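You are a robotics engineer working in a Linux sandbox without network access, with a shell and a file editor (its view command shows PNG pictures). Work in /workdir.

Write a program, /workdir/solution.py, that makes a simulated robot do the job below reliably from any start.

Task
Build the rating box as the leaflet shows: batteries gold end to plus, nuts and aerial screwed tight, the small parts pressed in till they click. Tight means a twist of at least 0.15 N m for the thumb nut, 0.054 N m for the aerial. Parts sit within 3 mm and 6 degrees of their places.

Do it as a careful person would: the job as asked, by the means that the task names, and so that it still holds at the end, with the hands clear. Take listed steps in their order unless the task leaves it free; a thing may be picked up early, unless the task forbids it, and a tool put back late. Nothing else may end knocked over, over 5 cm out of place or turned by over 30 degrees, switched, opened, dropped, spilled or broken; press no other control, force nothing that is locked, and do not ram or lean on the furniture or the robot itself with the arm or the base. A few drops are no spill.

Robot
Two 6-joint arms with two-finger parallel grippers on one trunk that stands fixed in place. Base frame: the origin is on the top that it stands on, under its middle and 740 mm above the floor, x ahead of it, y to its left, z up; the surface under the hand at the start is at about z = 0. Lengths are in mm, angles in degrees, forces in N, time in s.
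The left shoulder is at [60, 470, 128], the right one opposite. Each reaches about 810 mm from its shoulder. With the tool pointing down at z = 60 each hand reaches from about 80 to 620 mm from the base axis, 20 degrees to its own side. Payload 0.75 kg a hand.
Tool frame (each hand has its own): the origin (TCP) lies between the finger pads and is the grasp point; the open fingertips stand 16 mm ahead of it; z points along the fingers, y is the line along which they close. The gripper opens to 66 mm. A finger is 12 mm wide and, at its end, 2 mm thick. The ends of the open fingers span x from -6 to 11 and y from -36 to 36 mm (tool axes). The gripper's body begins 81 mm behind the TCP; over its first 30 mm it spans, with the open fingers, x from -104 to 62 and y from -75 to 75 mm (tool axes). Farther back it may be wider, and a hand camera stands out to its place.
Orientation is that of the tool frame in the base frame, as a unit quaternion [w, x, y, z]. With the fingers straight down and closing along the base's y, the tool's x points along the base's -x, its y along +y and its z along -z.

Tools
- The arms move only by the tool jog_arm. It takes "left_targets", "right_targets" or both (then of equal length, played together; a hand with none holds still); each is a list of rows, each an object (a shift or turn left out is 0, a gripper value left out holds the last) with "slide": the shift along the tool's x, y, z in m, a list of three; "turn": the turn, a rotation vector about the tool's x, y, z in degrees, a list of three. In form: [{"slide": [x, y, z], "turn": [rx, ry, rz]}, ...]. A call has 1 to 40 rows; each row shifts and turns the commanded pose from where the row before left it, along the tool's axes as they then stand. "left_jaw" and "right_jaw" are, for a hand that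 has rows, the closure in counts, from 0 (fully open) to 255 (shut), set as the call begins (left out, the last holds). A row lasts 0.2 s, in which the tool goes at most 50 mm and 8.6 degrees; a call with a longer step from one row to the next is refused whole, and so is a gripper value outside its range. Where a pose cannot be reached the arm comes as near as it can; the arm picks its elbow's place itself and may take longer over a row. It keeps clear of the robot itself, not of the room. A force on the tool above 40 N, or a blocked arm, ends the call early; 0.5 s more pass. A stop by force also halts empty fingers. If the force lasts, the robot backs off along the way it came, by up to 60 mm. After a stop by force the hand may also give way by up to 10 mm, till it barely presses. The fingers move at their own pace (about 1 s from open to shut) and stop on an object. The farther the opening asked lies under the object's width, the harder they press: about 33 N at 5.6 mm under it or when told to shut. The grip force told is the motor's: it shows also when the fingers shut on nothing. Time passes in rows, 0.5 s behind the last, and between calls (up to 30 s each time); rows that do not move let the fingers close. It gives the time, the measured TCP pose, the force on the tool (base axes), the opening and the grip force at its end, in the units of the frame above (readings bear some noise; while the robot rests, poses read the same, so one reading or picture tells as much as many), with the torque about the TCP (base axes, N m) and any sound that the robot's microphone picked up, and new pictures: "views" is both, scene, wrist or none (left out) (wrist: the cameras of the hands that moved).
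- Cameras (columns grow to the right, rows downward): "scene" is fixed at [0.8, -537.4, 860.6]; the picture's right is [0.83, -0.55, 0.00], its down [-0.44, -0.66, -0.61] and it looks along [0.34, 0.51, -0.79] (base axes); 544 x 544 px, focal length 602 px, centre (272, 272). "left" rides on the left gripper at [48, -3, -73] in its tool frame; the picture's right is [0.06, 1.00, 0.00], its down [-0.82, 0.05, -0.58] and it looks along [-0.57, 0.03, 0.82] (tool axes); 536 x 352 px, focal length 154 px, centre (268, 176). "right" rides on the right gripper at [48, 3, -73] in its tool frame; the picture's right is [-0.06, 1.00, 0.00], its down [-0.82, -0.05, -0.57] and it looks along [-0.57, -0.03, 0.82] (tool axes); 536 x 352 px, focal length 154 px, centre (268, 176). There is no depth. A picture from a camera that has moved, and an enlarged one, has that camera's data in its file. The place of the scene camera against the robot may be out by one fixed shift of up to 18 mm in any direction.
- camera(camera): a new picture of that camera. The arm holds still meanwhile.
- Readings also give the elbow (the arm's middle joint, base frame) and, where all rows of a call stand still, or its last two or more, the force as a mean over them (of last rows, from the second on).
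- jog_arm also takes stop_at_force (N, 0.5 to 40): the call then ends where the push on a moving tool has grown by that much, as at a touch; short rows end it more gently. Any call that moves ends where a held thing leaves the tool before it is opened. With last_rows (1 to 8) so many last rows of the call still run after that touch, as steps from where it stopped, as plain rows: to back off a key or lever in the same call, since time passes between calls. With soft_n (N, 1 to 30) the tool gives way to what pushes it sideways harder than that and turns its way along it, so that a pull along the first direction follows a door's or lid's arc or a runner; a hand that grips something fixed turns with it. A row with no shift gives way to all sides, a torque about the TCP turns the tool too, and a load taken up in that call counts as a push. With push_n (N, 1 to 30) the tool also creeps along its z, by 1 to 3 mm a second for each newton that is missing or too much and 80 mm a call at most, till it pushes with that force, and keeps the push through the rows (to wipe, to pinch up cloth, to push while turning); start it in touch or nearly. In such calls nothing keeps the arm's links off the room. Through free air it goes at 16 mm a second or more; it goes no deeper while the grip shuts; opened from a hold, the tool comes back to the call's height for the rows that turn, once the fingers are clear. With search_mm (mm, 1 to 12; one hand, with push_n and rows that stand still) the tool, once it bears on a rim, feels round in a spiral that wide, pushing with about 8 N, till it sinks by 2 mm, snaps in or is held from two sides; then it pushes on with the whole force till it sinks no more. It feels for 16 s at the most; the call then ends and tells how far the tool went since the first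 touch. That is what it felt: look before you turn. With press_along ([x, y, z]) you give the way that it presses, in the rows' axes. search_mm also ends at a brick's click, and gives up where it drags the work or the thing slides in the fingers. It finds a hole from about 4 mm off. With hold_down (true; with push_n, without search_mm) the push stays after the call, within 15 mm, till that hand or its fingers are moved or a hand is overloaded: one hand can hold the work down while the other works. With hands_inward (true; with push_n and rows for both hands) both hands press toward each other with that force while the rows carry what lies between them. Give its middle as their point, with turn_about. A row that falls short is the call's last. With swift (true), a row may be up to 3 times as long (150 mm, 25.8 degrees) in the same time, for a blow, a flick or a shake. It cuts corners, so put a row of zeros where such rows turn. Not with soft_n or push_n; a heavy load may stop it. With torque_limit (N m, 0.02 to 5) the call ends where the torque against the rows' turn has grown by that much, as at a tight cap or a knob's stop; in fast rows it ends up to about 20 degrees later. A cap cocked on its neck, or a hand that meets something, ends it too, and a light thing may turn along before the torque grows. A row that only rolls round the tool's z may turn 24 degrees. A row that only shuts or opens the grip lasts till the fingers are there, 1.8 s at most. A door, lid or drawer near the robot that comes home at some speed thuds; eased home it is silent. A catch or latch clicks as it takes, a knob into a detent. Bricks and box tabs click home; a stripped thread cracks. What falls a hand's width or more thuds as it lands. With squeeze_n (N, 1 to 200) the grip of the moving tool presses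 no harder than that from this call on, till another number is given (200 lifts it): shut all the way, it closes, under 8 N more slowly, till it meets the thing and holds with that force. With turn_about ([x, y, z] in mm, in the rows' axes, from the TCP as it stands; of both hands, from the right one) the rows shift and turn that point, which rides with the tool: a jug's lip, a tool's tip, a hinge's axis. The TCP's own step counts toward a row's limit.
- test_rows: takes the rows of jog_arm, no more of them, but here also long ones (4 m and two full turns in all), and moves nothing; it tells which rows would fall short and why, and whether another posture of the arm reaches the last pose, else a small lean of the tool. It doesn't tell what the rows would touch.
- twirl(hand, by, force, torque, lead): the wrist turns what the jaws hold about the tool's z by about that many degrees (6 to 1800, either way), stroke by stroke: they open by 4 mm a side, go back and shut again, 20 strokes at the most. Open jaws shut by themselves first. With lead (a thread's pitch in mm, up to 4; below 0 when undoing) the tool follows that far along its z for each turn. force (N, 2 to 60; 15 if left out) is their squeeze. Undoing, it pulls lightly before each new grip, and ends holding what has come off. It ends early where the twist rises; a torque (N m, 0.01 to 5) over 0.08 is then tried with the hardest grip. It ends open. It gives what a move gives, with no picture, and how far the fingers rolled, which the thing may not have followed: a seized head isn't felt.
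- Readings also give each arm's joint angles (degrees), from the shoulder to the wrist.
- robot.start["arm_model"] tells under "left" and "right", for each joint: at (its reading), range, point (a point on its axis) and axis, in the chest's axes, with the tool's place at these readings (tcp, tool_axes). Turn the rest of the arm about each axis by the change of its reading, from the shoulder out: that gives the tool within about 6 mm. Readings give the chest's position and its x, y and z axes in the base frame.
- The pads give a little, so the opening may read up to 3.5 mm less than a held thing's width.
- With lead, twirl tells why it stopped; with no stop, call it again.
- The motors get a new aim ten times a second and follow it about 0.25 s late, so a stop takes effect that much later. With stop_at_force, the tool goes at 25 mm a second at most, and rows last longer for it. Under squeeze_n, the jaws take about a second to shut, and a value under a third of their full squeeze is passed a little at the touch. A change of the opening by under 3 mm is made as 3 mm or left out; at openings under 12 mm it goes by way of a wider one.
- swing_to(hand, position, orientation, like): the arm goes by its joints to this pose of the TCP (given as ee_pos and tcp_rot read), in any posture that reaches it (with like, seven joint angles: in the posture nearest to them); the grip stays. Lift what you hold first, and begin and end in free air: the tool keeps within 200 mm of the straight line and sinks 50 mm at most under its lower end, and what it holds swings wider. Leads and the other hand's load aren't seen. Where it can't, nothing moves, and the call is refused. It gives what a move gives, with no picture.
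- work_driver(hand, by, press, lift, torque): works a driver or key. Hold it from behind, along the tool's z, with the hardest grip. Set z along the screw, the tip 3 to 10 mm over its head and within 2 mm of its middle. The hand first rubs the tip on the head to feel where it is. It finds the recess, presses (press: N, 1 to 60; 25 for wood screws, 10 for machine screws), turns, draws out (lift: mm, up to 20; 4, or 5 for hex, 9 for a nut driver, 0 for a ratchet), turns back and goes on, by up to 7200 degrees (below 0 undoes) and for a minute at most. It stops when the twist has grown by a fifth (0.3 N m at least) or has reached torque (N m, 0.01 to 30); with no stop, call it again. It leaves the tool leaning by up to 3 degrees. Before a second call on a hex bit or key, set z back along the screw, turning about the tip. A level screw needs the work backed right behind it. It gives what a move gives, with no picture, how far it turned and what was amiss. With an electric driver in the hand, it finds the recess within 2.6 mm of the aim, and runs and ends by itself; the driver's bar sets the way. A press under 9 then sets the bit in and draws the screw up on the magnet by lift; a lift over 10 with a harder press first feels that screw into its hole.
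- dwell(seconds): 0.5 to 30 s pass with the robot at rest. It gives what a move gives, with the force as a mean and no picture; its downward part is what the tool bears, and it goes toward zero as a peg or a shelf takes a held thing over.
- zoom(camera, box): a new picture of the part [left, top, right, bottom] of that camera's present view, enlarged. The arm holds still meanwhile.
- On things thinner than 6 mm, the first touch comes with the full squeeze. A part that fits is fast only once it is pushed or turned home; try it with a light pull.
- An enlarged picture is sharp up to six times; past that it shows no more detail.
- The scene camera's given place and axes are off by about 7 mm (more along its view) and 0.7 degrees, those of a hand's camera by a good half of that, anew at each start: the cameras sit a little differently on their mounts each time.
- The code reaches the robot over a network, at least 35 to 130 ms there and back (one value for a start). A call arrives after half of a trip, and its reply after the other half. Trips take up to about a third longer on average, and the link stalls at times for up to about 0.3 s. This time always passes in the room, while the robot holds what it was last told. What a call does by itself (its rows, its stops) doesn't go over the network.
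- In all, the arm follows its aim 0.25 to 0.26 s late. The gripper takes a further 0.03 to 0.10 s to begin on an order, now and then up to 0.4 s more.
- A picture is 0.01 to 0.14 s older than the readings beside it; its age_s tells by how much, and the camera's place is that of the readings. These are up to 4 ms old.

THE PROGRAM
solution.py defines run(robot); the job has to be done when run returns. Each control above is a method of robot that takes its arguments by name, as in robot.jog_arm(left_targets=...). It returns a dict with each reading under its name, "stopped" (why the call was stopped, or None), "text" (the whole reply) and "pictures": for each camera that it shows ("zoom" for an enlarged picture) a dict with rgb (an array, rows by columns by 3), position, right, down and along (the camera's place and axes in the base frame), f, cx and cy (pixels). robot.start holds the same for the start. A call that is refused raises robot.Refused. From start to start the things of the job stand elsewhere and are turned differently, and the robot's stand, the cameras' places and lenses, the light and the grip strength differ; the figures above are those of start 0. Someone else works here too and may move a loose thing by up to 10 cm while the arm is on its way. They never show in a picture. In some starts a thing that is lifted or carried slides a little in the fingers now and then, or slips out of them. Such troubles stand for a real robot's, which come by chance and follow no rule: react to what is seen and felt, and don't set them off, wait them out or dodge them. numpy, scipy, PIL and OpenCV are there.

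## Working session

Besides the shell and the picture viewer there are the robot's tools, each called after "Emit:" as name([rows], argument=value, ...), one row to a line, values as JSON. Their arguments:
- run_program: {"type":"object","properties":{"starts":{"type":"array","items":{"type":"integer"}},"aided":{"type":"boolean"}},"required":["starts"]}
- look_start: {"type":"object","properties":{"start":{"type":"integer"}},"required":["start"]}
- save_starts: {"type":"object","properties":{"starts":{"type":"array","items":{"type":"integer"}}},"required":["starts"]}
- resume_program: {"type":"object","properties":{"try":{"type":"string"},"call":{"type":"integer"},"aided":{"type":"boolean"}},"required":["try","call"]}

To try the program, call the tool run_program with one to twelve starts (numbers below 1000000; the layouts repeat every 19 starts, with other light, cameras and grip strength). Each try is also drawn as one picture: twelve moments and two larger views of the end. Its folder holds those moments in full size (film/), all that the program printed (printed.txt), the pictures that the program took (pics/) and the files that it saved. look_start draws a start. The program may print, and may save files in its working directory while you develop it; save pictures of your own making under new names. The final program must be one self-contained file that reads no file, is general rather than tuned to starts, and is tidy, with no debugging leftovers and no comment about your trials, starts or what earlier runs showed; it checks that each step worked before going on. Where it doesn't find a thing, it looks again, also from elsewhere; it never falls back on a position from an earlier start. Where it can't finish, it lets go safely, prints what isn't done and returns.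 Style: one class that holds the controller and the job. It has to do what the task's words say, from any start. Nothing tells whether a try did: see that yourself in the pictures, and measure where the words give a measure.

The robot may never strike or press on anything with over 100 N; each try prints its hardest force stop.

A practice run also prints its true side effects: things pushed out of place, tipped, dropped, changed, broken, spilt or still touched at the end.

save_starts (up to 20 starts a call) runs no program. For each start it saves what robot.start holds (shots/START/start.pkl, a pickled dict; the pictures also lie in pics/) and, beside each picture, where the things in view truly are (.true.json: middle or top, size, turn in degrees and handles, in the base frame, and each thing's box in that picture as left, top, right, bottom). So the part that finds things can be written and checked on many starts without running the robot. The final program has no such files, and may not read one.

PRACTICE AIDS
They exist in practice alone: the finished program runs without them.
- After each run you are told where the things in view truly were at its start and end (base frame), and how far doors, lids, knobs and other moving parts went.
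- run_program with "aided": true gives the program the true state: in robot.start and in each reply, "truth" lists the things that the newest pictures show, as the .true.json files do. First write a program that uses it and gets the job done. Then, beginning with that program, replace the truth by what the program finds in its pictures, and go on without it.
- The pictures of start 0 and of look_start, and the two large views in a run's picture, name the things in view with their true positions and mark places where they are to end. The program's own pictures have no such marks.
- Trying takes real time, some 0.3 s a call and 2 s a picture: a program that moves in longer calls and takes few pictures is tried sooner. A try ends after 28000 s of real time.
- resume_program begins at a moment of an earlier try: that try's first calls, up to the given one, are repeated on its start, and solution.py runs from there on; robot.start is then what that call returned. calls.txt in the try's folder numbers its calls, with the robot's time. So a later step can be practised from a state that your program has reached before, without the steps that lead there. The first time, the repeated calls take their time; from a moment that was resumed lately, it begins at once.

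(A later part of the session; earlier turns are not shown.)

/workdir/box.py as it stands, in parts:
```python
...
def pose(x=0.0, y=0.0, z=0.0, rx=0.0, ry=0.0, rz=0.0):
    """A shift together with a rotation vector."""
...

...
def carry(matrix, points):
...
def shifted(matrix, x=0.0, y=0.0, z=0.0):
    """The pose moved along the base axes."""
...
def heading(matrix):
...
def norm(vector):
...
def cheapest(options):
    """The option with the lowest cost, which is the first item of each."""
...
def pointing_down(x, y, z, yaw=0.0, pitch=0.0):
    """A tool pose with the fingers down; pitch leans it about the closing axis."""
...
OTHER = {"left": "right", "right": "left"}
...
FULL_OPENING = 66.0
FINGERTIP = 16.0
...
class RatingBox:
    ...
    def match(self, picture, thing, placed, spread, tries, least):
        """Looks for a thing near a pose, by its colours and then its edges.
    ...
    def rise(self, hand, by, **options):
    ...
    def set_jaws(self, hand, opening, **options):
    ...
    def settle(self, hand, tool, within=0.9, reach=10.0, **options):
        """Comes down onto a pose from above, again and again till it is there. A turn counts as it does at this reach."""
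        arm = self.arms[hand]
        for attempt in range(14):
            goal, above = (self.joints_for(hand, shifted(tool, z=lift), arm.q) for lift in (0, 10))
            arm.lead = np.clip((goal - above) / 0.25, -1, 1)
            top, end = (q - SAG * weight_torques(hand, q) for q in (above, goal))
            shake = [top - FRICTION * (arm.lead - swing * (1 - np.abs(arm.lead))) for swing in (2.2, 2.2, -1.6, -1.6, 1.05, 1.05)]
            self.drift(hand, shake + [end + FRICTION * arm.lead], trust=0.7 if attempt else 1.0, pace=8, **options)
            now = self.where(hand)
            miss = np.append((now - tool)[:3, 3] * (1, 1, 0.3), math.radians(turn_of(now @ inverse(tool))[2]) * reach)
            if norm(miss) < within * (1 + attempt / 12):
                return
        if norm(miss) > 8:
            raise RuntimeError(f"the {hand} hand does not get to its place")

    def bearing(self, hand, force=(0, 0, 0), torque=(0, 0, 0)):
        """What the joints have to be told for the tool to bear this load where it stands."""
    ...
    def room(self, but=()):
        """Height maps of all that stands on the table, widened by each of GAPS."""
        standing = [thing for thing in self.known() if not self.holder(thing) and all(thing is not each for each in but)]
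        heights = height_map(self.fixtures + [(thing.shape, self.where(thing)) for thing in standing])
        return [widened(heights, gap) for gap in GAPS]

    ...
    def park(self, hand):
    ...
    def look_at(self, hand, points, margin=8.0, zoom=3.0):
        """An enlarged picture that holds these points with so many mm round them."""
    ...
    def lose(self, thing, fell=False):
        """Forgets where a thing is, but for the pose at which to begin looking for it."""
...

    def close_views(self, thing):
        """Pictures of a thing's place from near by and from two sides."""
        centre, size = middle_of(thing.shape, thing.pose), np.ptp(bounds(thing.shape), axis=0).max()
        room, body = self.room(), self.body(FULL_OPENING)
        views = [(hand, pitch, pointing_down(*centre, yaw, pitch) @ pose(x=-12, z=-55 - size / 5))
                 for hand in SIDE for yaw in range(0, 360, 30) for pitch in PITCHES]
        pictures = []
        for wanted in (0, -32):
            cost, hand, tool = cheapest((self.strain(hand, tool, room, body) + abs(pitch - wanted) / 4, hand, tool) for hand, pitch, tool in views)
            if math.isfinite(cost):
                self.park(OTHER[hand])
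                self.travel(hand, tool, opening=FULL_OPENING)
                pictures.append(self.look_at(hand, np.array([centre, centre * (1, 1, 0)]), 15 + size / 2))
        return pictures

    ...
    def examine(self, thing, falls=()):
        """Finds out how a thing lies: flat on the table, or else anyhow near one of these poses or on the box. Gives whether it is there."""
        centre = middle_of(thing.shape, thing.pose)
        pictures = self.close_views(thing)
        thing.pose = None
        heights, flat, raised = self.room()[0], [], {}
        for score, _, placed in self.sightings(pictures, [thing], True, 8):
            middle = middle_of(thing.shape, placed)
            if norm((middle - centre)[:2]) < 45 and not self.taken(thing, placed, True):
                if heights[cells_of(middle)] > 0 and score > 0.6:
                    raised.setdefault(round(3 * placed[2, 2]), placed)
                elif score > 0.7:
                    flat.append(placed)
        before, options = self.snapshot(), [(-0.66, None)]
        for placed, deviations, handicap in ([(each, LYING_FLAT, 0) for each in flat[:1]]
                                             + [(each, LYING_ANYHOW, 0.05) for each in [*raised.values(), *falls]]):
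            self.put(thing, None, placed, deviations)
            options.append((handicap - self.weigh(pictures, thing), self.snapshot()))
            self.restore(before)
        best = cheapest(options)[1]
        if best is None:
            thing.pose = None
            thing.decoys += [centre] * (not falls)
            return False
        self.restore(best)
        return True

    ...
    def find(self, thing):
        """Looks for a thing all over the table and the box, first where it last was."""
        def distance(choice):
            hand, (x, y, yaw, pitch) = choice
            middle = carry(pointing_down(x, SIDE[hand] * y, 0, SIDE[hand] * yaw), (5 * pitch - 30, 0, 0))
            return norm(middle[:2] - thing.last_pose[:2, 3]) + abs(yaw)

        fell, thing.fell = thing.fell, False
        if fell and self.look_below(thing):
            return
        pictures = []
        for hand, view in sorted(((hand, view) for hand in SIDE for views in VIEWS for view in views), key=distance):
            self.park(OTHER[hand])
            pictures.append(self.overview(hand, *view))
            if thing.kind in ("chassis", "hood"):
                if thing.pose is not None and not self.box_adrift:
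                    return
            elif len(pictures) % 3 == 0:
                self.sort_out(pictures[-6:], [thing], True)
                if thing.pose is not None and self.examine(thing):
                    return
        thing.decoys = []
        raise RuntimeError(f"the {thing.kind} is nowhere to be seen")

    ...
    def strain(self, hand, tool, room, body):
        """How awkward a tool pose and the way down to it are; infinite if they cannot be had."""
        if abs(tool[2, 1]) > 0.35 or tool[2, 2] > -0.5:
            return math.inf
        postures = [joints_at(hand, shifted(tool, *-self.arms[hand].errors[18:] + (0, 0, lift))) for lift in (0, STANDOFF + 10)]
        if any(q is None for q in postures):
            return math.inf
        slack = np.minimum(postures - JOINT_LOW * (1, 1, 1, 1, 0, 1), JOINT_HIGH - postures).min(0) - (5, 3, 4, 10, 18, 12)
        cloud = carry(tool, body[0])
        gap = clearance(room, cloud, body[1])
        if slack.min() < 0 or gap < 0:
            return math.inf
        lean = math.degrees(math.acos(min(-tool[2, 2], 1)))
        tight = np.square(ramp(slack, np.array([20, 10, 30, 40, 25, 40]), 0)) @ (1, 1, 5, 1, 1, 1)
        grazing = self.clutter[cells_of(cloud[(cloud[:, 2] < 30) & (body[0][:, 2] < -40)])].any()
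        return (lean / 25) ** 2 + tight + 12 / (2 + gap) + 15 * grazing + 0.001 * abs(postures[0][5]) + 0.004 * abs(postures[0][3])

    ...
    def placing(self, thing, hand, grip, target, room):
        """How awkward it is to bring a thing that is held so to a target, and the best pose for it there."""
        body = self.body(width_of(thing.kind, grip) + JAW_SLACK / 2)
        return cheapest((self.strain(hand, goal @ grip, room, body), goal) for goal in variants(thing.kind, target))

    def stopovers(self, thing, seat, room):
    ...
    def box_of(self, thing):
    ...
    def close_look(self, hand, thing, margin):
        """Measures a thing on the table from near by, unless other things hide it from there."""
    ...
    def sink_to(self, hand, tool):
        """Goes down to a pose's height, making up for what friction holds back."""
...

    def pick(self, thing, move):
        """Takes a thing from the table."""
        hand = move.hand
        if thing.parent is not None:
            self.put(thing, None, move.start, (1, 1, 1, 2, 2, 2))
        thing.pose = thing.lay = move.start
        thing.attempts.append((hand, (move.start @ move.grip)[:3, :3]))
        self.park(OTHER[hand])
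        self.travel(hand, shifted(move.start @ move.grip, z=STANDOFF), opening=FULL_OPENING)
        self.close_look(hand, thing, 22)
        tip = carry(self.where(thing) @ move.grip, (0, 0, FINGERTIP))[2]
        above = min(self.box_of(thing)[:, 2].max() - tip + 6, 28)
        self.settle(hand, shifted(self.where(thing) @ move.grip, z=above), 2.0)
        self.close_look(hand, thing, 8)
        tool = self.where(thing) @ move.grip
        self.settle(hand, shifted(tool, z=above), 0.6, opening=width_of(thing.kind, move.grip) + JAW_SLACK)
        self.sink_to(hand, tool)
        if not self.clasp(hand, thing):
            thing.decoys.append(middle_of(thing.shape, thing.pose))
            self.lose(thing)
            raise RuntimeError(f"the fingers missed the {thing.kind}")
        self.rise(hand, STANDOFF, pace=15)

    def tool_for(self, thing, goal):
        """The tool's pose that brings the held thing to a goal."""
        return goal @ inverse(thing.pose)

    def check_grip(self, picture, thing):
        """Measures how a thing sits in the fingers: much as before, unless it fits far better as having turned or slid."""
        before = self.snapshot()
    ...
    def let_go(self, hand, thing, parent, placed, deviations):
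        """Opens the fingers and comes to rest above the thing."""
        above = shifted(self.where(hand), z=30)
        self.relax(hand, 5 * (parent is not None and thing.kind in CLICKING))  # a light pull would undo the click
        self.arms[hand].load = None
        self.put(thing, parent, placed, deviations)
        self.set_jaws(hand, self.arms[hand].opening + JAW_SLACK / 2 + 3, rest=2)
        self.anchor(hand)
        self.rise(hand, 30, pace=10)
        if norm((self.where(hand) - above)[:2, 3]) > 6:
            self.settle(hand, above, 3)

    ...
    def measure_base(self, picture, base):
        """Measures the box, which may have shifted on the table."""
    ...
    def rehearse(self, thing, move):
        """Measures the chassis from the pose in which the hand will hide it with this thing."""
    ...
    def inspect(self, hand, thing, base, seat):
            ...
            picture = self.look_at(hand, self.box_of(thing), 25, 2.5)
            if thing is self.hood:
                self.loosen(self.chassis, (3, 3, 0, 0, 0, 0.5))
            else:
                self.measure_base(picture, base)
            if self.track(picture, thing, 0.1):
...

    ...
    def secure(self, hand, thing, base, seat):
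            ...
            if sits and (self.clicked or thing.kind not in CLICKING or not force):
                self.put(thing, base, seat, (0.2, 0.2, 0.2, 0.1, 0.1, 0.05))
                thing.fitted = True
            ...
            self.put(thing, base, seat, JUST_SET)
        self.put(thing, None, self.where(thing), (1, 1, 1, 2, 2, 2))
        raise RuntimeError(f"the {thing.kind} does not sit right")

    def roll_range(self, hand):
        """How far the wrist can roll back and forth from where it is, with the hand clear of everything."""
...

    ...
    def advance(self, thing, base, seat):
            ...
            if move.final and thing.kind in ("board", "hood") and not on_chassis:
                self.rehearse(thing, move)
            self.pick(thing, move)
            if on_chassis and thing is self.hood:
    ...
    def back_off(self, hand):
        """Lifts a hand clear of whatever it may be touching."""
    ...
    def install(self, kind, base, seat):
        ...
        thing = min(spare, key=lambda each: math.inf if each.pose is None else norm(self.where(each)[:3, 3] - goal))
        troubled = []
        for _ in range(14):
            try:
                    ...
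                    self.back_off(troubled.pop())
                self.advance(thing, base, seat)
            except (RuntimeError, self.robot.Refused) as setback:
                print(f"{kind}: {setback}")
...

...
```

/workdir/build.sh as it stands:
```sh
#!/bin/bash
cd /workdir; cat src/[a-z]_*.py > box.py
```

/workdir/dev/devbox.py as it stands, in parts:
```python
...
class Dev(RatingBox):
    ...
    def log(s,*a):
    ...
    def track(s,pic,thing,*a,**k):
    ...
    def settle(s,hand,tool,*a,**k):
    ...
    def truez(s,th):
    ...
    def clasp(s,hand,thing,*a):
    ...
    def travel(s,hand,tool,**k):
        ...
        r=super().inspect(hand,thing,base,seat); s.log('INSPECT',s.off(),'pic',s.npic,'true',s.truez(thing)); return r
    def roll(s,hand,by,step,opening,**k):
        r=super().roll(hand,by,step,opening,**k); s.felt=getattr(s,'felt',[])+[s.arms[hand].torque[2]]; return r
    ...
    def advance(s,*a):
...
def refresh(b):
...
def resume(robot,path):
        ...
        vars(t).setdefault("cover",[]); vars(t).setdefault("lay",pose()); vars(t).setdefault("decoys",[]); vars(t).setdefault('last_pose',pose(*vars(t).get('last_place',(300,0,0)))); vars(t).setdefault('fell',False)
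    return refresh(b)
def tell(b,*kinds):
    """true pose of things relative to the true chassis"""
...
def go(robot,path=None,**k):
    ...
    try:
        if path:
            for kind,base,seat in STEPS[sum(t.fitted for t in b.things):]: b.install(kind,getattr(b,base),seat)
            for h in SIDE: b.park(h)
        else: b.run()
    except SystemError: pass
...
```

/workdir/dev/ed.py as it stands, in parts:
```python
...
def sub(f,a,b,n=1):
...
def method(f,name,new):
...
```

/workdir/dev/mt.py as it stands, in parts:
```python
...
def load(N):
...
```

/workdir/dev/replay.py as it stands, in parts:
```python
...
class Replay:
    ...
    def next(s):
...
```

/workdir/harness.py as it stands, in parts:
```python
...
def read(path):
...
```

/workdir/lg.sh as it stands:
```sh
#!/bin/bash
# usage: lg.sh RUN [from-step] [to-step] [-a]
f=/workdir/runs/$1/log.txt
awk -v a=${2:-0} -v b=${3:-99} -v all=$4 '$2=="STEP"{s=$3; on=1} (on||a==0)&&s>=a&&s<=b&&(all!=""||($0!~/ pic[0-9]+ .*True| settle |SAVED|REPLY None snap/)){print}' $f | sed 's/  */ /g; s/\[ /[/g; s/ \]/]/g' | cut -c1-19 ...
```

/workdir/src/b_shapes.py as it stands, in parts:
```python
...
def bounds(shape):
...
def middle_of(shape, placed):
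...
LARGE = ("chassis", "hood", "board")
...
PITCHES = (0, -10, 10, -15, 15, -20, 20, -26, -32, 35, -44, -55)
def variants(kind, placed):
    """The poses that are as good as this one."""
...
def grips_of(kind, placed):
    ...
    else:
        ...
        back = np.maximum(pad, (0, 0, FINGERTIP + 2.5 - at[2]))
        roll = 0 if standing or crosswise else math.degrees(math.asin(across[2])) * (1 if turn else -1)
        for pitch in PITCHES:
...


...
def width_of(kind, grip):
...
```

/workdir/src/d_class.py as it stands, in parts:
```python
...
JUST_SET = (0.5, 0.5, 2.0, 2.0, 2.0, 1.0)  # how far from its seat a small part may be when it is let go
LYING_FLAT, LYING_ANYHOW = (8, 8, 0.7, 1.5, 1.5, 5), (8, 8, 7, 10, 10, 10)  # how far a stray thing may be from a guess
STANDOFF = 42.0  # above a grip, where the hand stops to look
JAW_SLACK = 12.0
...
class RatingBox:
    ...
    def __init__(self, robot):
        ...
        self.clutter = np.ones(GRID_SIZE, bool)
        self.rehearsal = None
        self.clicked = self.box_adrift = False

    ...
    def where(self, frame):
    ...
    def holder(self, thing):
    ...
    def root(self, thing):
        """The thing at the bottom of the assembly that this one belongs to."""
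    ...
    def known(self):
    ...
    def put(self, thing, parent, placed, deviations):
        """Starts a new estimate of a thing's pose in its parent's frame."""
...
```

```bash
cd /workdir && for s in 60 68 70 72 73; do echo == $s; ./lg.sh 058_start$s 0 5 | grep -B4 -A1 "SETBACK" | grep -v "dropped \[\]\|WEIGH\|EXAMINE\|^--" | grep -B4 SETBACK | cut -c1-200 | head -24; done
```

```text
== 60
335 GAUGE [-0.1 -1.2 -5.2] lean 1 pic 87 true [(36.0, 28)]
338 SETDOWN radio [424. 227. 2.]
342 PUSH 4 F [-3. 1.9 12.7] open 25.0 
345 LETGO z -5.1 rose [-1.2 0.8 36.1]
346 SETBACK RuntimeError: the radio would not go in []
--
458 STEP 5 hood
458 PLAN hood left cost 2.5 final True from [418. -14. 0.] to [321. 84. 9.] pitch 15 0s
475 CLASP hood True open 55.4 pad [1.8 -0. 2.1]
477 REPLY stopped in row 5 (left hand): the held thing left the tool; the commanded pose is now the measured one None 
477 SETBACK RuntimeError: the hood slipped out of the fingers ['travel', 'glide', 'drift', 'send', 'take_in']
== 68
247 SETDOWN radio [260. 140. 16.]
249 SLID radio [0.3 -0.1 -0.3] [-0. -3. -0.] pic 68 tilt 2 true [177]
251 PUSH 4 F [1.2 -1. 8.1] open 20.7 
254 LETGO z 16.4 rose [-0.9 1.6 32.7]
255 SETBACK RuntimeError: the right camera does not show the radio ['receive', 'close_in']
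--
273 RECEIVED left [21.8 -1.2 2.7]
276 SETDOWN radio [260. 140. 16.]
280 PUSH 4 F [-0.3 0.3 8.4] open 20.7 
283 LETGO z 17.0 rose [-0.5 2.2 34.9]
284 SETBACK RuntimeError: the right camera does not show the radio ['receive', 'close_in']
--
302 RECEIVED left [20.1 -7.4 2.2]
305 SETDOWN radio [260. 140. 16.]
310 PUSH 4 F [0.4 -0.7 2.6] open 20.7 
313 LETGO z 16.9 rose [-0.8 2.2 32.7]
314 SETBACK RuntimeError: the right camera does not show the radio ['receive', 'close_in']
== 70
204 DROPPED radio off [0. -1. 0.]
212 FOUND radio ([290.0, 24.0, 37.0], 92) pics 56-57 true ['([284.0, 30.0, 33.0], 96)']
212 PLAN radio right cost 11.8 final False from [282. 24. 38.] to None pitch 55 21s
221 CLASP radio False open 38.0 pad [309.6 26.6 35.7]
221 SETBACK RuntimeError: the fingers missed the radio []
--
263 RECEIVED left [28.1 -3. -5.1]
266 SETDOWN radio [490. 398. 12.]
270 PUSH 4 F [-1. -0.2 5.1] open 24.9 
273 LETGO z 10.8 rose [-1.3 0.3 31.2]
274 SETBACK RuntimeError: the right camera does not show the radio ['receive', 'close_in']
--
449 LETGO z -1.3 rose [-0.9 0.3 35.1]
450 PLAN hood left cost 1.0 final True from [440. 400. 0.] to [278. 67. 9.] pitch 0 0s
466 CLASP hood True open 55.5 pad [1.8 0. 2.8]
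468 REPLY stopped in row 4 (left hand): the held thing left the tool; the commanded pose is now the measured one None 
468 SETBACK RuntimeError: the hood slipped out of the fingers ['travel', 'glide', 'drift', 'send', 'take_in']
== 72
215 TRUE chassis [340.0, -32.0] 92.0 | board [61. 1. 24.] yaw 0 tilt 0
215 STEP 3 radio
215 PLAN radio left cost 1.3 final True from [482. 338. -0.] to [342. 2. 22.] pitch 0 0s
224 CLASP radio False open 31.9 pad [480.3 336.8 10.9]
224 SETBACK RuntimeError: the fingers missed the radio []
--
255 DROPPED radio off [1. 1. 0.]
332 FOUND radio ([408.0, 15.0, 12.0], 99) pics 65-91 true ['([403.0, 17.0, 11.0], 96)']
332 PLAN radio left cost 22.0 final False from [416. 16. 13.] to [429. 378. 15.] pitch 26 5s
349 CLASP radio False open 37.0 pad [405. 12.3 10.6]
349 SETBACK RuntimeError: the fingers missed the radio []
--
409 SIGHTED [110, 111, 112, 113, 114, 115] [(0.7, 96, [348, -146, 22]), (0.69, 56, [344, -147, 21]), (0.69, 96, [341, -145, 20]), (0.69, 37, [347, -100, 17])]
417 SIGHTED [113, 114, 115, 116, 117, 118] [(0.71, 96, [347, -146, 22]), (0.71, 96, [342, -141, 20]), (0.69, 56, [344, -147, 21]), (0.69, 37, [349, -142, 17])]
425 SIGHTED [116, 117, 118, 119, 120, 121] [(0.72, 56, [341, -149, 21]), (0.7, 96, [340, -142, 20]), (0.67, 37, [347, -139, 17]), (0.67, 37, [345, -145, 17])]
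426 FOUND radio None pics 94-121 true ['([402.0, 16.0, 11.0], 96)']
426 SETBACK RuntimeError: the radio is nowhere to be seen []
== 73
52 DROPPED battery off [-8. 6. 17.]
71 FOUND battery ([186.0, 124.0, 7.0], 88) pics 20-26 true ['([179.0, 129.0, 7.0], 62)', '([442.0, 300.0, 15.0], 11)']
71 PLAN battery left cost 1.6 final True from [186. 124. 7.] to [276. 122. 21.] pitch 0 0s
82 CLASP battery False open 23.6 pad [186.2 123.2 6.8]
82 SETBACK RuntimeError: the fingers missed the battery []
--
125 SIGHTED [41, 42, 43, 44, 45, 46] []
132 SIGHTED [44, 45, 46, 47, 48, 49] [(0.64, 180, [213, -201, 24]), (0.52, 90, [221, -198, 15])]
138 SIGHTED [47, 48, 49, 50, 51, 52] [(0.61, 180, [214, -200, 24]), (0.52, 90, [222, -199, 15])]
139 FOUND battery None pics 29-52 true ['([182.0, 127.0, 7.0], 96)', '([442.0, 300.0, 15.0], 11)']
139 SETBACK RuntimeError: the battery is nowhere to be seen []
```

```bash
cd /workdir && ./lg.sh 058_start72 3 3 -a | sed -n 1,22p | cut -c1-170; python dev/calls.py 058_start72 216 224 | cut -c1-250;  ./lg.sh 058_start73 0 0 -a | sed -n '/^71 PLAN/,/^82 SETB/p' | cut -c1-170; python dev/calls.py 058_start73 77 82 | cut -c1-250; python dev/calls.py 058_start72 344 349 | cut -c1-250; python dev/calls.py 058_start56 416 421 | cut -c1-250
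```

```text
215 STEP 3 radio
215 PLAN radio left cost 1.3 final True from [482. 338. -0.] to [342. 2. 22.] pitch 0 0s
217 pic55 radio True score 0.90 share 0.78 moved [-2.5 1. -0.9 0.4 0.2 -2.8]
219 settle 2 [0.7 1.3 0.6] [-0.1 -0.2 0.1]
220 pic56 radio True score 0.94 share 0.80 moved [0.3 -0.3 -0.7 0.1 -0.1 0.1]
221 settle 1 [-0.1 -0.2 1.4] [0. 0. -0.2]
224 CLASP radio False open 31.9 pad [480.3 336.8 10.9]
224 SETBACK RuntimeError: the fingers missed the radio []
224 SAVED setback224
227 pic57 hood True score 0.97 share 0.99 moved [-0.5 0.5 -0.4 0.1 -0.1 -0.1]
229 pic58 hood True score 0.91 share 0.92 moved [-4.4 3.4 -2.4 0.4 -0.1 -0.5]
231 SIGHTED [57, 58, 59] [(0.78, 37, [554, 356, 8]), (0.75, 0, [545, 354, 8]), (0.71, 96, [631, 312, 13]), (0.66, 37, [417, 65, 52])]
231 pic57 radio True score 0.74 share 0.93 moved [0.1 0. 0.7 0.1 -1.1 -0.1]
231 pic58 radio True score 0.72 share 0.87 moved [-2.9 -0.9 -0.5 -0.5 1.5 -0.1]
235 EXAMINE [60, 61] [(0.72, 37, [551, 352, 8]), (0.6, 0, [550, 351, 8]), (0.57, 56, [551, 348, 12]), (0.41, 96, [550, 339, 13])]
235 pic60 radio True score 0.90 share 0.67 moved [-0.1 -0.6 -4.5 -1.6 0.4 -0.5]
235 pic61 radio True score 0.78 share 0.56 moved [-1.7 -2.2 -2.4 -0.9 1.5 1.7]
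235 WEIGH z 2 tilt 37 -> [553. 350. 7.] 35 0.72
236 FOUND radio ([553.0, 350.0, 7.0], 35) pics 57-61 true ['([546.0, 354.0, 8.0], 29)']
236 PLAN radio left cost 7.2 final True from [557. 352. 0.] to [342. 2. 22.] pitch 44 0s
238 pic62 radio True score 0.91 share 0.76 moved [1.3 0.5 1.4 0.6 -0.3 -0.5]
240 settle 2 [0.7 0.2 0.9] [-0.2 -0.2 0.]
216 jog_arm l 12 [274.6 207.7  -4.8] {'left_jaw': 0} 473.7 [477.6, 342.7, 65.9] [0.8, 0.3, 0.8] 65.9  
217 zoom l 0  {} None None None None  
218 jog_arm l 14 [-2.4 -5.6 28.1] {} 477.7 [475.0, 336.4, 38.2] [-0.3, -0.3, 0.7] 65.9  
219 jog_arm l 15 [3.3 1.9 0.1] {} 481.2 [476.0, 341.4, 38.6] [0.1, 0.5, 1.0] 65.9  
220 zoom l 0  {} None None None None  
221 jog_arm l 16 [-1.  -0.9  1. ] {'left_jaw': 130} 485.3 [475.5, 339.5, 38.7] [0.3, 0.1, 1.8] 31.9  
222 jog_arm l 4 [ 0.5  0.8 16.6] {} 486.6 [475.8, 339.7, 22.0] [0.4, -0.1, 1.4] 31.9  
223 jog_arm l 3 [0 0 0] {'left_jaw': 255} 488.2 [476.0, 339.7, 21.6] [-0.7, -0.7, 0.7] 0.0  
224 jog_arm l 2 [0 0 0] {'left_jaw': 130} 489.6 [475.8, 339.8, 21.4] [0.1, -0.8, 0.6] 31.9  
71 PLAN battery left cost 1.6 final True from [186. 124. 7.] to [276. 122. 21.] pitch 0 0s
74 pic27 battery True score 0.82 share 0.87 moved [1.1 -0.9 -0.2 -0.1 0.1 0.3]
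76 settle 2 [-1. -1.4 1.1] [-0.1 -0.1 -0.4]
77 pic28 battery True score 0.80 share 0.92 moved [-0.4 0. 0.1 0.2 -0. 0.1]
79 settle 2 [-0.2 -0.3 1.2] [-0.2 -0.1 0.3]
82 CLASP battery False open 23.6 pad [186.2 123.2 6.8]
82 SETBACK RuntimeError: the fingers missed the battery []
77 zoom l 0  {} None None None None  
78 jog_arm l 13 [1.1 0.2 0.5] {'left_jaw': 154} 158.2 [178.7, 120.3, 34.7] [0.3, -0.7, 1.3] 25.8  
79 jog_arm l 13 [-0.3 -1.1  0.6] {'left_jaw': 154} 161.4 [177.5, 119.4, 35.2] [0.2, -0.1, 0.8] 25.8  
80 jog_arm l 4 [ 0.6 -0.1 17.8] {} 162.8 [177.9, 118.4, 27.4] [-2.8, 6.5, 22.7] 26.4  
81 jog_arm l 3 [0 0 0] {'left_jaw': 255} 164.5 [174.4, 114.5, 28.7] [-2.8, 4.1, 22.5] 11.6  
82 jog_arm l 2 [0 0 0] {'left_jaw': 163} 166.6 [174.1, 114.0, 29.2] [0.2, -0.2, 0.8] 23.6  
344 jog_arm l 16 [-1.7 -0.9 -1.8] {'left_jaw': 123} 862.1 [403.0, 21.6, 41.6] [-1.2, 2.1, 0.8] 33.8  
345 jog_arm l 16 [ 0.4 -0.4 -0.8] {'left_jaw': 123} 865.9 [403.2, 17.8, 45.4] [0.9, 0.7, 0.6] 33.8  
346 jog_arm l 16 [1.6 2.  1.7] {'left_jaw': 123} 869.6 [402.2, 20.0, 42.2] [0.1, -0.4, 0.2] 33.8  
347 jog_arm l 5 [ 9.2  0.8 21.3] {} 871.2 [401.3, 20.1, 19.5] [0.4, -0.7, 0.7] 33.8  
348 jog_arm l 3 [0 0 0] {'left_jaw': 255} 872.6 [401.5, 21.0, 19.3] [-1.0, 0.3, 5.2] 25.0  
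349 jog_arm l 2 [0 0 0] {'left_jaw': 112} 874.1 [401.1, 21.2, 19.4] [-0.7, 0.9, 0.1] 37.0  
416 jog_arm r 16 [-0.2  0.9  0.2] {'right_jaw': 0} 982.5 [347.3, -23.3, 79.2] [-1.1, -1.3, 4.6] 66.1  
417 jog_arm r 16 [ 0.7 -1.1  0.1] {'right_jaw': 0} 986.2 [349.7, -24.7, 80.8] [0.8, 0.7, -0.4] 66.1  
418 jog_arm r 16 [-0.3  0.8  0.5] {'right_jaw': 0} 990.0 [349.0, -23.3, 79.8] [-1.4, 0.0, 6.0] 66.1  
419 jog_arm r 7 [ 1.3 10.4 26.1] {} 992.0 [348.7, -21.9, 79.9] [-10.3, -12.7, 30.8] 65.9  
420 jog_arm r 3 [0 0 0] {'right_jaw': 255} 997.9 [342.2, -19.4, 77.1] [-11.5, -12.3, 28.6] 50.0  
421 jog_arm r 2 [0 0 0] {'right_jaw': 15} 999.1 [347.2, -19.1, 79.8] [-7.6, -10.4, 26.1] 61.4  
```

```bash
cd /workdir && python dev/calls.py 058_start76 146 154 | cut -c1-250; cat dev/why.py; ls runs/058_start76/*.pkl; ./lg.sh 058_start76 0 1 | grep TRUE; python - <<'E'
import sys; sys.path[:0]=['/workdir/dev','/workdir']
from devbox import *
np.set_printoptions(suppress=True,precision=1)
b=pickle.load(open('/workdir/runs/058_start76/setback153.pkl','rb'))
print(b.where('left').round(2), b.arms['left'].q)
for t in b.known(): print(t.kind, b.where(t)[:3,3].round(), round(heading(b.where(t))))
m=b.move; print((m.start@m.grip).round(2))
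E
```

```text
146 zoom r 0  {} None None None None  
147 camera r 0  {} None None None None  
148 jog_arm r 19 [ 353.5 -276.2 -306.5] {} 302.9 [224.5, -436.2, 249.8] [0.1, -0.3, 1.3] 65.9  
149 jog_arm l 17 [-195.3 -371.9  180.9] {'left_jaw': 0} 307.0 [454.7, 64.3, 61.3] [-1.2, 2.0, 1.1] 65.9  
150 zoom l 0  {} None None None None  
151 jog_arm l 14 [14.9  4.9 30. ] {} 310.7 [459.7, 57.3, 55.6] [-4.5, 2.0, 17.0] 65.9  
152 jog_arm l 14 [15.8  5.8 18.9] {} 314.1 [460.1, 57.5, 55.7] [-6.2, 3.3, 30.7] 65.9  
153 jog_arm l 14 [11.3  4.  13.1] {} 317.5 [459.9, 57.4, 55.6] [-0.5, 0.1, 2.7] 65.7  stopped in row 14 (left hand): the force on the tool passed its limit at 45 N (the readings are from after the stop); the commanded pose is now the measured one
154 jog_arm l 6 [-28.5  -3.2 -49.6] {} 319.3 [459.7, 56.9, 99.8] [1.1, -0.7, -1.7] 65.9  
import sys; sys.path[:0]=['/workdir/dev']
from devbox import *
b=pickle.load(open(sys.argv[1],'rb')); b.log=lambda *a:None; refresh(b)
for t in b.things:
    if t.pose is not None and not t.fitted: print(t.kind,b.where(t)[:3,3].round(),round(heading(b.where(t))),end='; ')
print()
kind=sys.argv[2]; th=[t for t in b.things if t.kind==kind and not t.fitted][0]
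_,base,seat=[s for s in STEPS if s[0]==kind][0]; seat=b.where(getattr(b,base))@seat
room=b.room(but=(th,)); T=b.takes(th,b.where(th),room)
for c,h,spun,g in T:
    tool=spun@g; print('take',round(c,1),h,'pitch',round(math.degrees(math.acos(-tool[2,2]))),'yaw',round(heading(tool)),'place',round(b.placing(th,h,g,seat,room)[0],1))
S=b.stopovers(th,seat,room); print(len(S),'stops',[(s[:2,3].round().tolist(),round(heading(s))) for s in S[:100:5]])
runs/058_start76/calls.pkl
runs/058_start76/done0.pkl
runs/058_start76/done1.pkl
runs/058_start76/done2.pkl
runs/058_start76/done3.pkl
runs/058_start76/done4.pkl
runs/058_start76/setback128.pkl
runs/058_start76/setback153.pkl
runs/058_start76/setback154.pkl
runs/058_start76/setback155.pkl
runs/058_start76/setback182.pkl
runs/058_start76/setback231.pkl
runs/058_start76/setback292.pkl
runs/058_start76/setback307.pkl
runs/058_start76/setback404.pkl
runs/058_start76/setback411.pkl
runs/058_start76/setback412.pkl
runs/058_start76/setback416.pkl
runs/058_start76/setback455.pkl
runs/058_start76/setback473.pkl
runs/058_start76/setback50.pkl
runs/058_start76/setback536.pkl
runs/058_start76/setback599.pkl
runs/058_start76/setback662.pkl
runs/058_start76/setback725.pkl
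runs/058_start76/setback788.pkl
runs/058_start76/surveyed.pkl
113 TRUE chassis [363.0, 20.0] -83.0 | battery [-108. -1. 21.] yaw 0 tilt 73
157 TRUE chassis [363.0, 20.0] -83.0 | battery [-108. -1. 21.] yaw 0 tilt 73
[[ -0.9   0.2   0.5 459. ]
 [  0.2   1.   -0.1  51.3]
 [ -0.5  -0.   -0.9  59.5]
 [  0.    0.    0.    1. ]] [ 51.2  34.6  76.3 -20.7  48.8  47.8]
chassis [369.  21.   0.] -82
hood [499.  28.  -0.] -88
board [313. 281.  18.] -78
battery [355. 128.  21.] -166
battery [457.  57.   7.] -107
radio [132. 313.   0.] 153
buzzer [203.  75.  -0.] 0
nut [190. 243.   0.] 1
nut [137.  99.   0.] 0
red [ 266. -106.   -0.] 0
orange [ 518. -373.   -0.] 0
yellow [ 419. -292.    0.] 0
green [ 229. -284.   -0.] 0
blue [ 440. -379.    0.] 0
knob [ 234. -174.   -0.] 0
lens [254.  45.  20.] 0
aerial [ 148. -104.    4.] 2
[[ -0.9   0.2   0.4 453.7]
 [  0.2   1.   -0.1  57.9]
 [ -0.4   0.   -0.9  19.2]
 [  0.    0.    0.    1. ]]
```

```bash
cd /workdir && python - <<'E'
import glob,re,numpy as np
R=[]
for f in sorted(glob.glob('runs/05[0-8]*/log.txt'))+sorted(glob.glob('runs/04*/log.txt')):
    st=None
    for l in open(f):
        m=re.match(r'\d+ STEP (\d+)',l)
        if m: st=int(m[1])
        if st==2 and 'INSPECT' in l:
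            m=re.search(r'off \[(.*?)\] lean ([\d.]+).*true \[\(([\d.]+), (\d+)',l)
            if m: R.append([*map(float,m[1].split()),float(m[2]),float(m[3]),float(m[4])])
R=np.array(R); print(len(R)); ok=R[:,4]<25.5
print(np.abs(R[ok]).max(0), R[ok].mean(0).round(2), R[ok].std(0).round(2)); print(R[~ok])
E
cat dev/ed.py; grep -n "def clearance" -A14 box.py; grep -n "^GAPS" box.py
```

```text
52
[ 1.   0.7  1.6  1.2 24.   0. ] [-0.09 -0.06  0.28  0.45 24.    0.  ] [0.4  0.35 0.55 0.22 0.   0.  ]
[]
import re
def sub(f,a,b,n=1):
    s=open('/workdir/src/'+f).read(); assert s.count(a)>=1,(f,a); open('/workdir/src/'+f,'w').write(s.replace(a,b) if n==0 else s.replace(a,b,n))
def method(f,name,new):
    s=open('/workdir/src/'+f).read(); m=re.search(r'    def '+name+r'\(.*?(?=\n    def |\n    # ---|\n\ndef |\Z)',s,re.S); assert m,name
    open('/workdir/src/'+f,'w').write(s[:m.start()]+(new.strip('\n')+'\n'+s[m.end():] if new else s[m.end()+1:]))
def func(f,name,new):
    s=open('/workdir/src/'+f).read(); m=re.search(r'^def '+name+r'\(.*?(?=\n\n\n|\n?\Z)',s,re.S|re.M); assert m,name
    open('/workdir/src/'+f,'w').write(s[:m.start()]+(new.strip('\n')+s[m.end():] if new else s[m.end()+3:]))
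840:def clearance(room, clouds, margins):
841-    """The widest of GAPS that each cloud of points keeps from the room; -1 where it runs into it."""
842-    cells = cells_of(clouds)
843-    levels = sum(((clouds[..., 2] - margins) > layer[cells]).all(-1).astype(int) for layer in room)
844-    return np.array((-1,) + GAPS)[levels]
845-
846-
847-def leaflet_foot(covered):
848-    """The pose of the leaflet's lower edge, from a map with 1 for paper and -1 for bare table; None if there is none."""
849-    probes = np.mgrid[-28:100:8, -244:245:12].reshape(2, -1).T
850-    inside = (probes[:, 0] > 0) & (np.abs(probes[:, 1]) < 210)
851-    weights = np.where(inside, 1 / inside.sum(), -1 / (~inside).sum())
852-    places = np.mgrid[250:680:6, -400:401:10].reshape(2, -1).T
853-    yaws = np.arange(-24, 25, 3)
854-    scores = np.array([covered[cells_of(places[:, None] + probes @ rotation((0, 0, yaw))[:2, :2].T)] @ weights for yaw in yaws])
810:GAPS = (0, 2, 4, 8, 14, 24)  # the sideways clearances that are told apart
```

```bash
cd /workdir && cp -r src src_bak8 && python - <<'E'
import sys; sys.path[:0]=['dev']
from ed import *
method('h_handle.py','pick','''
    def pick(self, thing, move):
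        """Takes a thing from where it lies."""
        def over(lift):
            """The tool's pose so far above the grip, on the most upright way along which the fingers slide past the thing."""
            tool = self.where(thing) @ move.grip
            up = (0, 0, 1) - tool[2, 1] * tool[:3, 1]
            return shifted(tool, *lift * up / up[2])

        hand, narrow = move.hand, width_of(thing.kind, move.grip) + JAW_SLACK
        if thing.parent is not None:
            self.put(thing, None, move.start, (1, 1, 1, 2, 2, 2))
        thing.pose = thing.lay = move.start
        thing.attempts.append((hand, over(0)[:3, :3]))
        above = min(self.box_of(thing)[:, 2].max() - carry(over(0), (0, 0, FINGERTIP))[2] + 6, 28)
        cramped = math.isinf(self.strain(hand, over(above), self.room(but=(thing,)), self.body(FULL_OPENING)))
        self.park(OTHER[hand])
        self.travel(hand, over(STANDOFF), opening=narrow if cramped else FULL_OPENING)
        self.close_look(hand, thing, 22)
        self.settle(hand, over(above), 2.0)
        self.close_look(hand, thing, 8)
        self.settle(hand, over(above), 0.6, opening=narrow)
        self.sink_to(hand, over(0))
        if not self.clasp(hand, thing):
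            thing.decoys.append(middle_of(thing.shape, thing.pose))
            self.lose(thing, fell=thing.kind in LARGE and thing.pose[2, 2] < 0.995)
            raise RuntimeError(f"the fingers missed the {thing.kind}")
        self.rise(hand, STANDOFF, pace=15)
''')
sub('h_handle.py','''        self.set_jaws(hand, self.arms[hand].opening + JAW_SLACK / 2 + 3, rest=2)
''','''        slack = 16 if parent is self.board else 9  # a finger that rubs on its way up would lift the board
        self.set_jaws(hand, self.arms[hand].opening + slack, rest=2)
''')
sub('h_handle.py','''    def roll_range(self''','''    def look_over(self, thing):
        """Checks that a part which lies loose in its place has stayed there while others were fitted."""
        base, seat = next(step[1:] for step in self.begun if step[0] is thing)
        shares = []
        for picture in self.close_views(thing):
            if not shares:
                self.put(thing, base, seat, (2, 2, 3, 4, 4, 3))
            self.measure_base(picture, base)
            shares.append(self.track(picture, thing))
        miss, lean = self.offset(thing, base, seat)
        if 0 in shares and not any(shares):
            self.lose(thing, fell=True)
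        elif norm(miss[:2]) > 2.2 or miss[2] > 2.4 or lean > 3:
            self.put(thing, None, self.where(thing), LYING_LOOSE)
        else:
            self.put(thing, base, seat, SEATED)
            return
        thing.fitted = False
        raise RuntimeError(f"the {thing.kind} has come out of its place")

    def roll_range(self''')
sub('h_handle.py','self.put(thing, None, self.where(thing), (1, 1, 1, 2, 2, 2))','self.put(thing, None, self.where(thing), LYING_LOOSE)')
sub('h_handle.py','self.put(thing, None, move.start, (1, 1, 1, 2, 2, 2))','self.put(thing, None, move.start, LYING_LOOSE)')
sub('h_handle.py','self.put(thing, base, seat, (0.2, 0.2, 0.2, 0.1, 0.1, 0.05))','self.put(thing, base, seat, SEATED)')
sub('d_class.py','''LYING_FLAT, LYING_ANYHOW =''','''SEATED, LYING_LOOSE = (0.2, 0.2, 0.2, 0.1, 0.1, 0.05), (1, 1, 1, 2, 2, 2)  # the same, once it has been measured
LYING_FLAT, LYING_ANYHOW =''')
sub('d_class.py','''        self.rehearsal = None
''','''        self.begun, self.rehearsal = [], None
''')
sub('e_motion.py','''        standing = [thing for thing in self.known() if not self.holder(thing) and all(thing is not each for each in but)]
''','''        standing = [thing for thing in self.known() if not self.holder(self.root(thing)) and all(thing is not each for each in but)]
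''')
sub('e_motion.py','''            if norm(miss) < within * (1 + attempt / 12):
                return
        if norm(miss) > 8:
''','''            if norm(miss) < within * (1 + attempt / 12):
                return
            if arm.force[2] > 20:
                raise RuntimeError(f"the {hand} hand has come down on something")
        if norm(miss) > 8:
''')
method('f_survey.py','close_views','''
    def close_views(self, thing):
        """Takes pictures of a thing's place from near by and from two sides, one by one."""
        centre, size = middle_of(thing.shape, self.where(thing)), np.ptp(bounds(thing.shape), axis=0).max()
        room, body = self.room(), self.body(FULL_OPENING)
        views = [(hand, pitch, pointing_down(*centre, yaw, pitch) @ pose(x=-12, z=-55 - size / 5))
                 for hand in SIDE for yaw in range(0, 360, 30) for pitch in PITCHES]
        for wanted in (0, -32):
            cost, hand, tool = cheapest((self.strain(hand, tool, room, body) + abs(pitch - wanted) / 4, hand, tool) for hand, pitch, tool in views)
            if math.isfinite(cost):
                self.park(OTHER[hand])
                self.travel(hand, tool, opening=FULL_OPENING)
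                yield self.look_at(hand, np.array([centre, centre * (1, 1, 0)]), 15 + size / 2)
''')
sub('f_survey.py','pictures = self.close_views(thing)','pictures = list(self.close_views(thing))')
sub('f_survey.py','''        thing.decoys = []
        raise''','''        thing.decoys, thing.fell = [], thing is not self.chassis
        raise''')
sub('g_plan.py','if abs(tool[2, 1]) > 0.35 or tool[2, 2] > -0.5:','if tool[2, 2] > -0.5:')
sub('g_plan.py','''        return cheapest((self.strain(hand, goal @ grip, room, body), goal) for goal in variants(thing.kind, target))
''','''        return cheapest((self.strain(hand, goal @ grip, room, body) if abs((goal @ grip)[2, 1]) < 0.35 else math.inf, goal)
                        for goal in variants(thing.kind, target))
''')
sub('b_shapes.py','math.degrees(math.asin(across[2])) * (1 if turn else -1)','math.degrees(math.asin(np.clip(across[2], -0.55, 0.55))) * (1 if turn else -1)')
sub('i_job.py','''                self.rehearse(thing, move)
''','''                if thing is self.hood:
                    self.look_over(self.board)
                self.rehearse(thing, move)
''')
sub('i_job.py','''        troubled = []
''','''        self.begun.append((thing, base, seat))
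        troubled = []
''')
sub('i_job.py','''                self.advance(thing, base, seat)
''','''                self.advance(*next(step for step in self.begun if not step[0].fitted))
''')
E
python - <<'E'
s=open('/workdir/dev/devbox.py').read()
s=s.replace("""    return refresh(b)
def tell""","""    vars(b).setdefault('begun',[(t,t.parent,t.pose) for t in b.things if t.fitted]); b.begun=[x for x in b.begun if x[0].fitted]
    return refresh(b)
def tell""")
s=s.replace("""    def roll(s,hand,by""","""    def look_over(s,th):
        s.cur=None; o=s.offset
        def offset(*a):
            r=o(*a); s.log('LOOKOVER',(s.where(s.chassis)[:3,:3].T@r[0]).round(1),'lean',round(r[1],1),'pic',s.npic,'true',s.truez(th)); return r
        s.offset=offset
        try: super().look_over(th)
        finally: del s.offset
    def roll(s,hand,by""")
open('/workdir/dev/devbox.py','w').write(s)
E
./build.sh; python -c "import box"; grep -n "def cheapest" -A4 box.py; grep -n "SAVED done4" runs/058_start64/log.txt; grep -n "SAVED setback" runs/058_start{56,66,67,76}/log.txt | head -40; cat harness.py | head -40
```

```text
68:def cheapest(options):
69-    """The option with the lowest cost, which is the first item of each."""
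70-    return min(options, key=lambda option: option[0], default=(math.inf,))
71-
72-
317:300 SAVED done4
runs/058_start56/log.txt:105:79 SAVED setback79
runs/058_start56/log.txt:159:134 SAVED setback134
runs/058_start56/log.txt:216:194 SAVED setback194
runs/058_start56/log.txt:267:245 SAVED setback245
runs/058_start56/log.txt:329:314 SAVED setback314
runs/058_start56/log.txt:402:401 SAVED setback401
runs/058_start56/log.txt:427:421 SAVED setback421
runs/058_start56/log.txt:444:480 SAVED setback480
runs/058_start56/log.txt:461:539 SAVED setback539
runs/058_start56/log.txt:478:598 SAVED setback598
runs/058_start56/log.txt:495:657 SAVED setback657
runs/058_start56/log.txt:512:716 SAVED setback716
runs/058_start56/log.txt:529:775 SAVED setback775
runs/058_start66/log.txt:64:54 SAVED setback54
runs/058_start66/log.txt:119:101 SAVED setback101
runs/058_start66/log.txt:176:157 SAVED setback157
runs/058_start66/log.txt:227:206 SAVED setback206
runs/058_start66/log.txt:279:253 SAVED setback253
runs/058_start66/log.txt:340:329 SAVED setback329
runs/058_start66/log.txt:366:346 SAVED setback346
runs/058_start66/log.txt:382:411 SAVED setback411
runs/058_start66/log.txt:399:476 SAVED setback476
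runs/058_start66/log.txt:415:541 SAVED setback541
runs/058_start66/log.txt:431:606 SAVED setback606
runs/058_start66/log.txt:447:671 SAVED setback671
runs/058_start66/log.txt:463:736 SAVED setback736
runs/058_start67/log.txt:53:57 SAVED setback57
runs/058_start67/log.txt:105:115 SAVED setback115
runs/058_start67/log.txt:162:182 SAVED setback182
runs/058_start67/log.txt:214:245 SAVED setback245
runs/058_start67/log.txt:298:333 SAVED setback333
runs/058_start67/log.txt:375:436 SAVED setback436
runs/058_start67/log.txt:437:526 SAVED setback526
runs/058_start67/log.txt:507:620 SAVED setback620
runs/058_start67/log.txt:571:712 SAVED setback712
runs/058_start67/log.txt:622:796 SAVED setback796
runs/058_start67/log.txt:698:885 SAVED setback885
runs/058_start67/log.txt:746:972 SAVED setback972
runs/058_start67/log.txt:767:998 SAVED setback998
runs/058_start67/log.txt:789:1014 SAVED setback1014
"""dev only: logs every call"""
import pickle, time, numpy as np
np.set_printoptions(precision=2,suppress=True,linewidth=170)
class Log:
    def __init__(s,robot,path='calls.pkl'):
        s._r=robot; s.Refused=robot.Refused; s.start=robot.start; s.n=0; s.f=open(path,'wb'); s.t=0
        pickle.dump(('start',{},{k:v for k,v in robot.start.items() if k!='pictures'}),s.f)
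    def __getattr__(s,name):
        def call(**k):
            s.n+=1; t=time.time(); r=getattr(s._r,name)(**k); s.t+=time.time()-t
            pickle.dump((name,k,{a:({c:{e:f for e,f in d.items() if e!='rgb'} for c,d in b.items()} if a=='pictures' else b) for a,b in r.items()}),s.f); s.f.flush()
            return r
        return call
def read(path):
    out=[]
    with open(path,'rb') as f:
        while True:
            try: out.append(pickle.load(f))
            except EOFError: return out
```

```bash
cd /workdir && python - <<'E'
import sys; sys.path[:0]=['dev']
from ed import *
sub('f_survey.py','thing.decoys, thing.fell = [], thing is not self.chassis','thing.decoys, thing.fell = [], thing.kind in ("hood", "board")')
E
./build.sh; wc -l runs/058_start64/calls.txt; sed -n '296,302p' runs/058_start64/calls.txt; python dev/calls.py 058_start64 296 301 | cut -c1-120; cat dev/pv.py; tail -1 runs/058_start64/calls.txt
```

```text
392 runs/058_start64/calls.txt
296 703.7 s jog_arm
297 705.5 s jog_arm
298 706.5 s jog_arm
299 706.6 s zoom
300 707.6 s camera
301 713.5 s jog_arm
302 717.0 s jog_arm
296 jog_arm r 2 [0 0 0] {'right_jaw': 156} 703.7 [334.7, -6.0, 41.6] [-0.7, -0.9, 1.0] 25.5  
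297 jog_arm r 6 [ -0.9  -2.1 -38.1] {} 705.5 [332.1, -8.6, 62.6] [-0.6, 0.0, -0.5] 25.5  
298 jog_arm r 2 [ 2.2 -2.7 -9.2] {} 706.5 [335.1, -5.7, 71.7] [-0.1, -0.2, -1.6] 25.5  
299 zoom r 0  {} None None None None  
300 camera r 0  {} None None None None  
301 jog_arm r 25 [ 376.8  137.2 -172.3] {} 713.5 [232.9, -427.0, 247.9] [0.5, 0.4, 0.3] 25.5  
"""python dev/pv.py RUN cols from to [scale]: montage of a run's pictures by call number"""
import sys,glob,os
from PIL import Image, ImageDraw
run='/workdir/runs/'+sys.argv[1]; cols=int(sys.argv[2]); lo,hi=int(sys.argv[3]),int(sys.argv[4]); k=float(sys.argv[5]) if len(sys.argv)>5 else .6
fs=sorted((int(os.path.basename(f).split('_')[0]),f) for f in glob.glob(run+'/pics/*.png')); fs=[x for x in fs if lo<=x[0]<=hi]
w,h=int(536*k),int(352*k); W=Image.new('RGB',(w*cols,h*((len(fs)+cols-1)//cols)))
for i,(n,f) in enumerate(fs):
    im=Image.open(f).convert('RGB'); im.thumbnail((w,h)); ImageDraw.Draw(im).text((3,3),str(n),fill=(255,255,0)); W.paste(im,(w*(i%cols),h*(i//cols)))
W.save('/workdir/v/a.png'); print([n for n,_ in fs])
392 928.0 s camera
```

```bash
cd /workdir && python - <<'E'
s=open('/workdir/dev/devbox.py').read()
s=s.replace("""        if path:
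            for kind""","""        if path:
            if 'setback' in path:
                for h in list(SIDE)[::-1]: b.back_off(h)
            for kind""")
s+='''def auto(robot,paths,**k):
    """resume whichever checkpoint has this moment's time"""
    for p in paths:
        run=p.split('/')[0]; n=pickle.load(open('/workdir/runs/'+p+'.pkl','rb')).calls
        off=int(open(f'/workdir/runs/{run}/offset').read()) if 0 else 0
        t=float(open(f'/workdir/runs/{run}/calls.txt').read().split('\\n')[n-1].split()[1])
        if abs(t-robot.start.get('time_s',t if 'time_s' not in robot.start and len(paths)==1 else -9))<.3: return go(robot,p,**k)
        if 'time_s' not in robot.start:
            b=pickle.load(open('/workdir/runs/'+p+'.pkl','rb'))
            T=[x for x in robot.start.get('truth',[]) if 'chassis' in x['name']]
            if T and norm(np.subtract(T[0]['centre'][:2],b.where(b.chassis)[:2,3]))<15: return go(robot,p,**k)
    print('no match',list(robot.start))
'''
open('/workdir/dev/devbox.py','w').write(s)
E
cat > solution.py <<'E'
import sys; sys.path[:0]=['/workdir/dev']
from devbox import *
def run(robot): auto(robot, ['058_start56/setback401','058_start66/setback329','058_start67/setback998','058_start76/setback455','058_start64/done4'], patience=5, hdrops=[], stop=6, skip=False)
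E
```

```text
(no output)
```

Emit:
resume_program(try="058_start64", call=300, aided=true)

```text
start 64: the program ran to its end; ended at 1203 s after 186 calls; force stops 0; side effects: none; picture: runs/059_start64/film.png
truly, at the start (base frame, mm): rating box chassis middle [346.0, 82.0, 33.0], turned -96.0 degrees; circuit board middle [307.0, 442.0, 22.0], turned -93.0 degrees; rating box hood middle [479.0, 155.0, 28.0], turned 92.0 degrees; battery middle [369.0, 382.0, 15.0], turned -87.0 degrees; battery middle [419.0, 384.0, 15.0], turned -87.0 degrees; radio module middle [91.0, 264.0, 8.0], turned -21.0 degrees; buzzer middle [418.0, 486.0, 8.0], turned 154.0 degrees; thumb nut middle [164.0, 205.0, 9.0], turned -56.0 degrees; thumb nut middle [428.0, -171.0, 9.0], turned -111.0 degrees; red push button middle [295.0, -329.0, 12.0], turned 81.0 degrees; orange push button middle [488.0, -170.0, 12.0], turned 125.0 degrees; yellow push button middle [475.0, -80.0, 12.0], turned -115.0 degrees; green push button middle [332.0, -214.0, 12.0], turned -81.0 degrees; blue push button middle [239.0, 139.0, 12.0], turned -123.0 degrees; volume knob middle [242.0, -224.0, 9.0], turned -116.0 degrees; lamp lens middle [230.0, -8.0, 10.0], turned 21.0 degrees
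truly, at the end (base frame, mm): rating box chassis middle [346.0, 82.0, 33.0], turned -96.0 degrees; circuit board middle [339.0, 21.0, 24.0], turned -96.0 degrees; rating box hood middle [346.0, 82.0, 38.0], turned -96.0 degrees; battery middle [358.0, 189.0, 22.0], turned -97.0 degrees; battery middle [351.0, 125.0, 21.0], turned -96.0 degrees; radio module middle [342.0, 45.0, 31.0], turned -95.0 degrees; buzzer middle [336.0, -6.0, 31.0], turned -161.0 degrees; thumb nut middle [164.0, 205.0, 9.0], turned -56.0 degrees; thumb nut middle [428.0, -171.0, 9.0], turned -111.0 degrees; red push button middle [295.0, -329.0, 12.0], turned 81.0 degrees; green push button middle [332.0, -214.0, 12.0], turned -81.0 degrees; blue push button middle [239.0, 139.0, 12.0], turned -123.0 degrees; volume knob middle [242.0, -224.0, 9.0], turned -116.0 degrees; lamp lens middle [230.0, -8.0, 10.0], turned 21.0 degrees; aerial middle [145.0, -102.0, 42.0], turned -169.0 degrees; module holder middle [255.0, 250.0, 6.0], turned -90.0 degrees
hood: the board has come out of its place
hood: the board has come out of its place
hood: the board has come out of its place
hood: the board has come out of its place
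```

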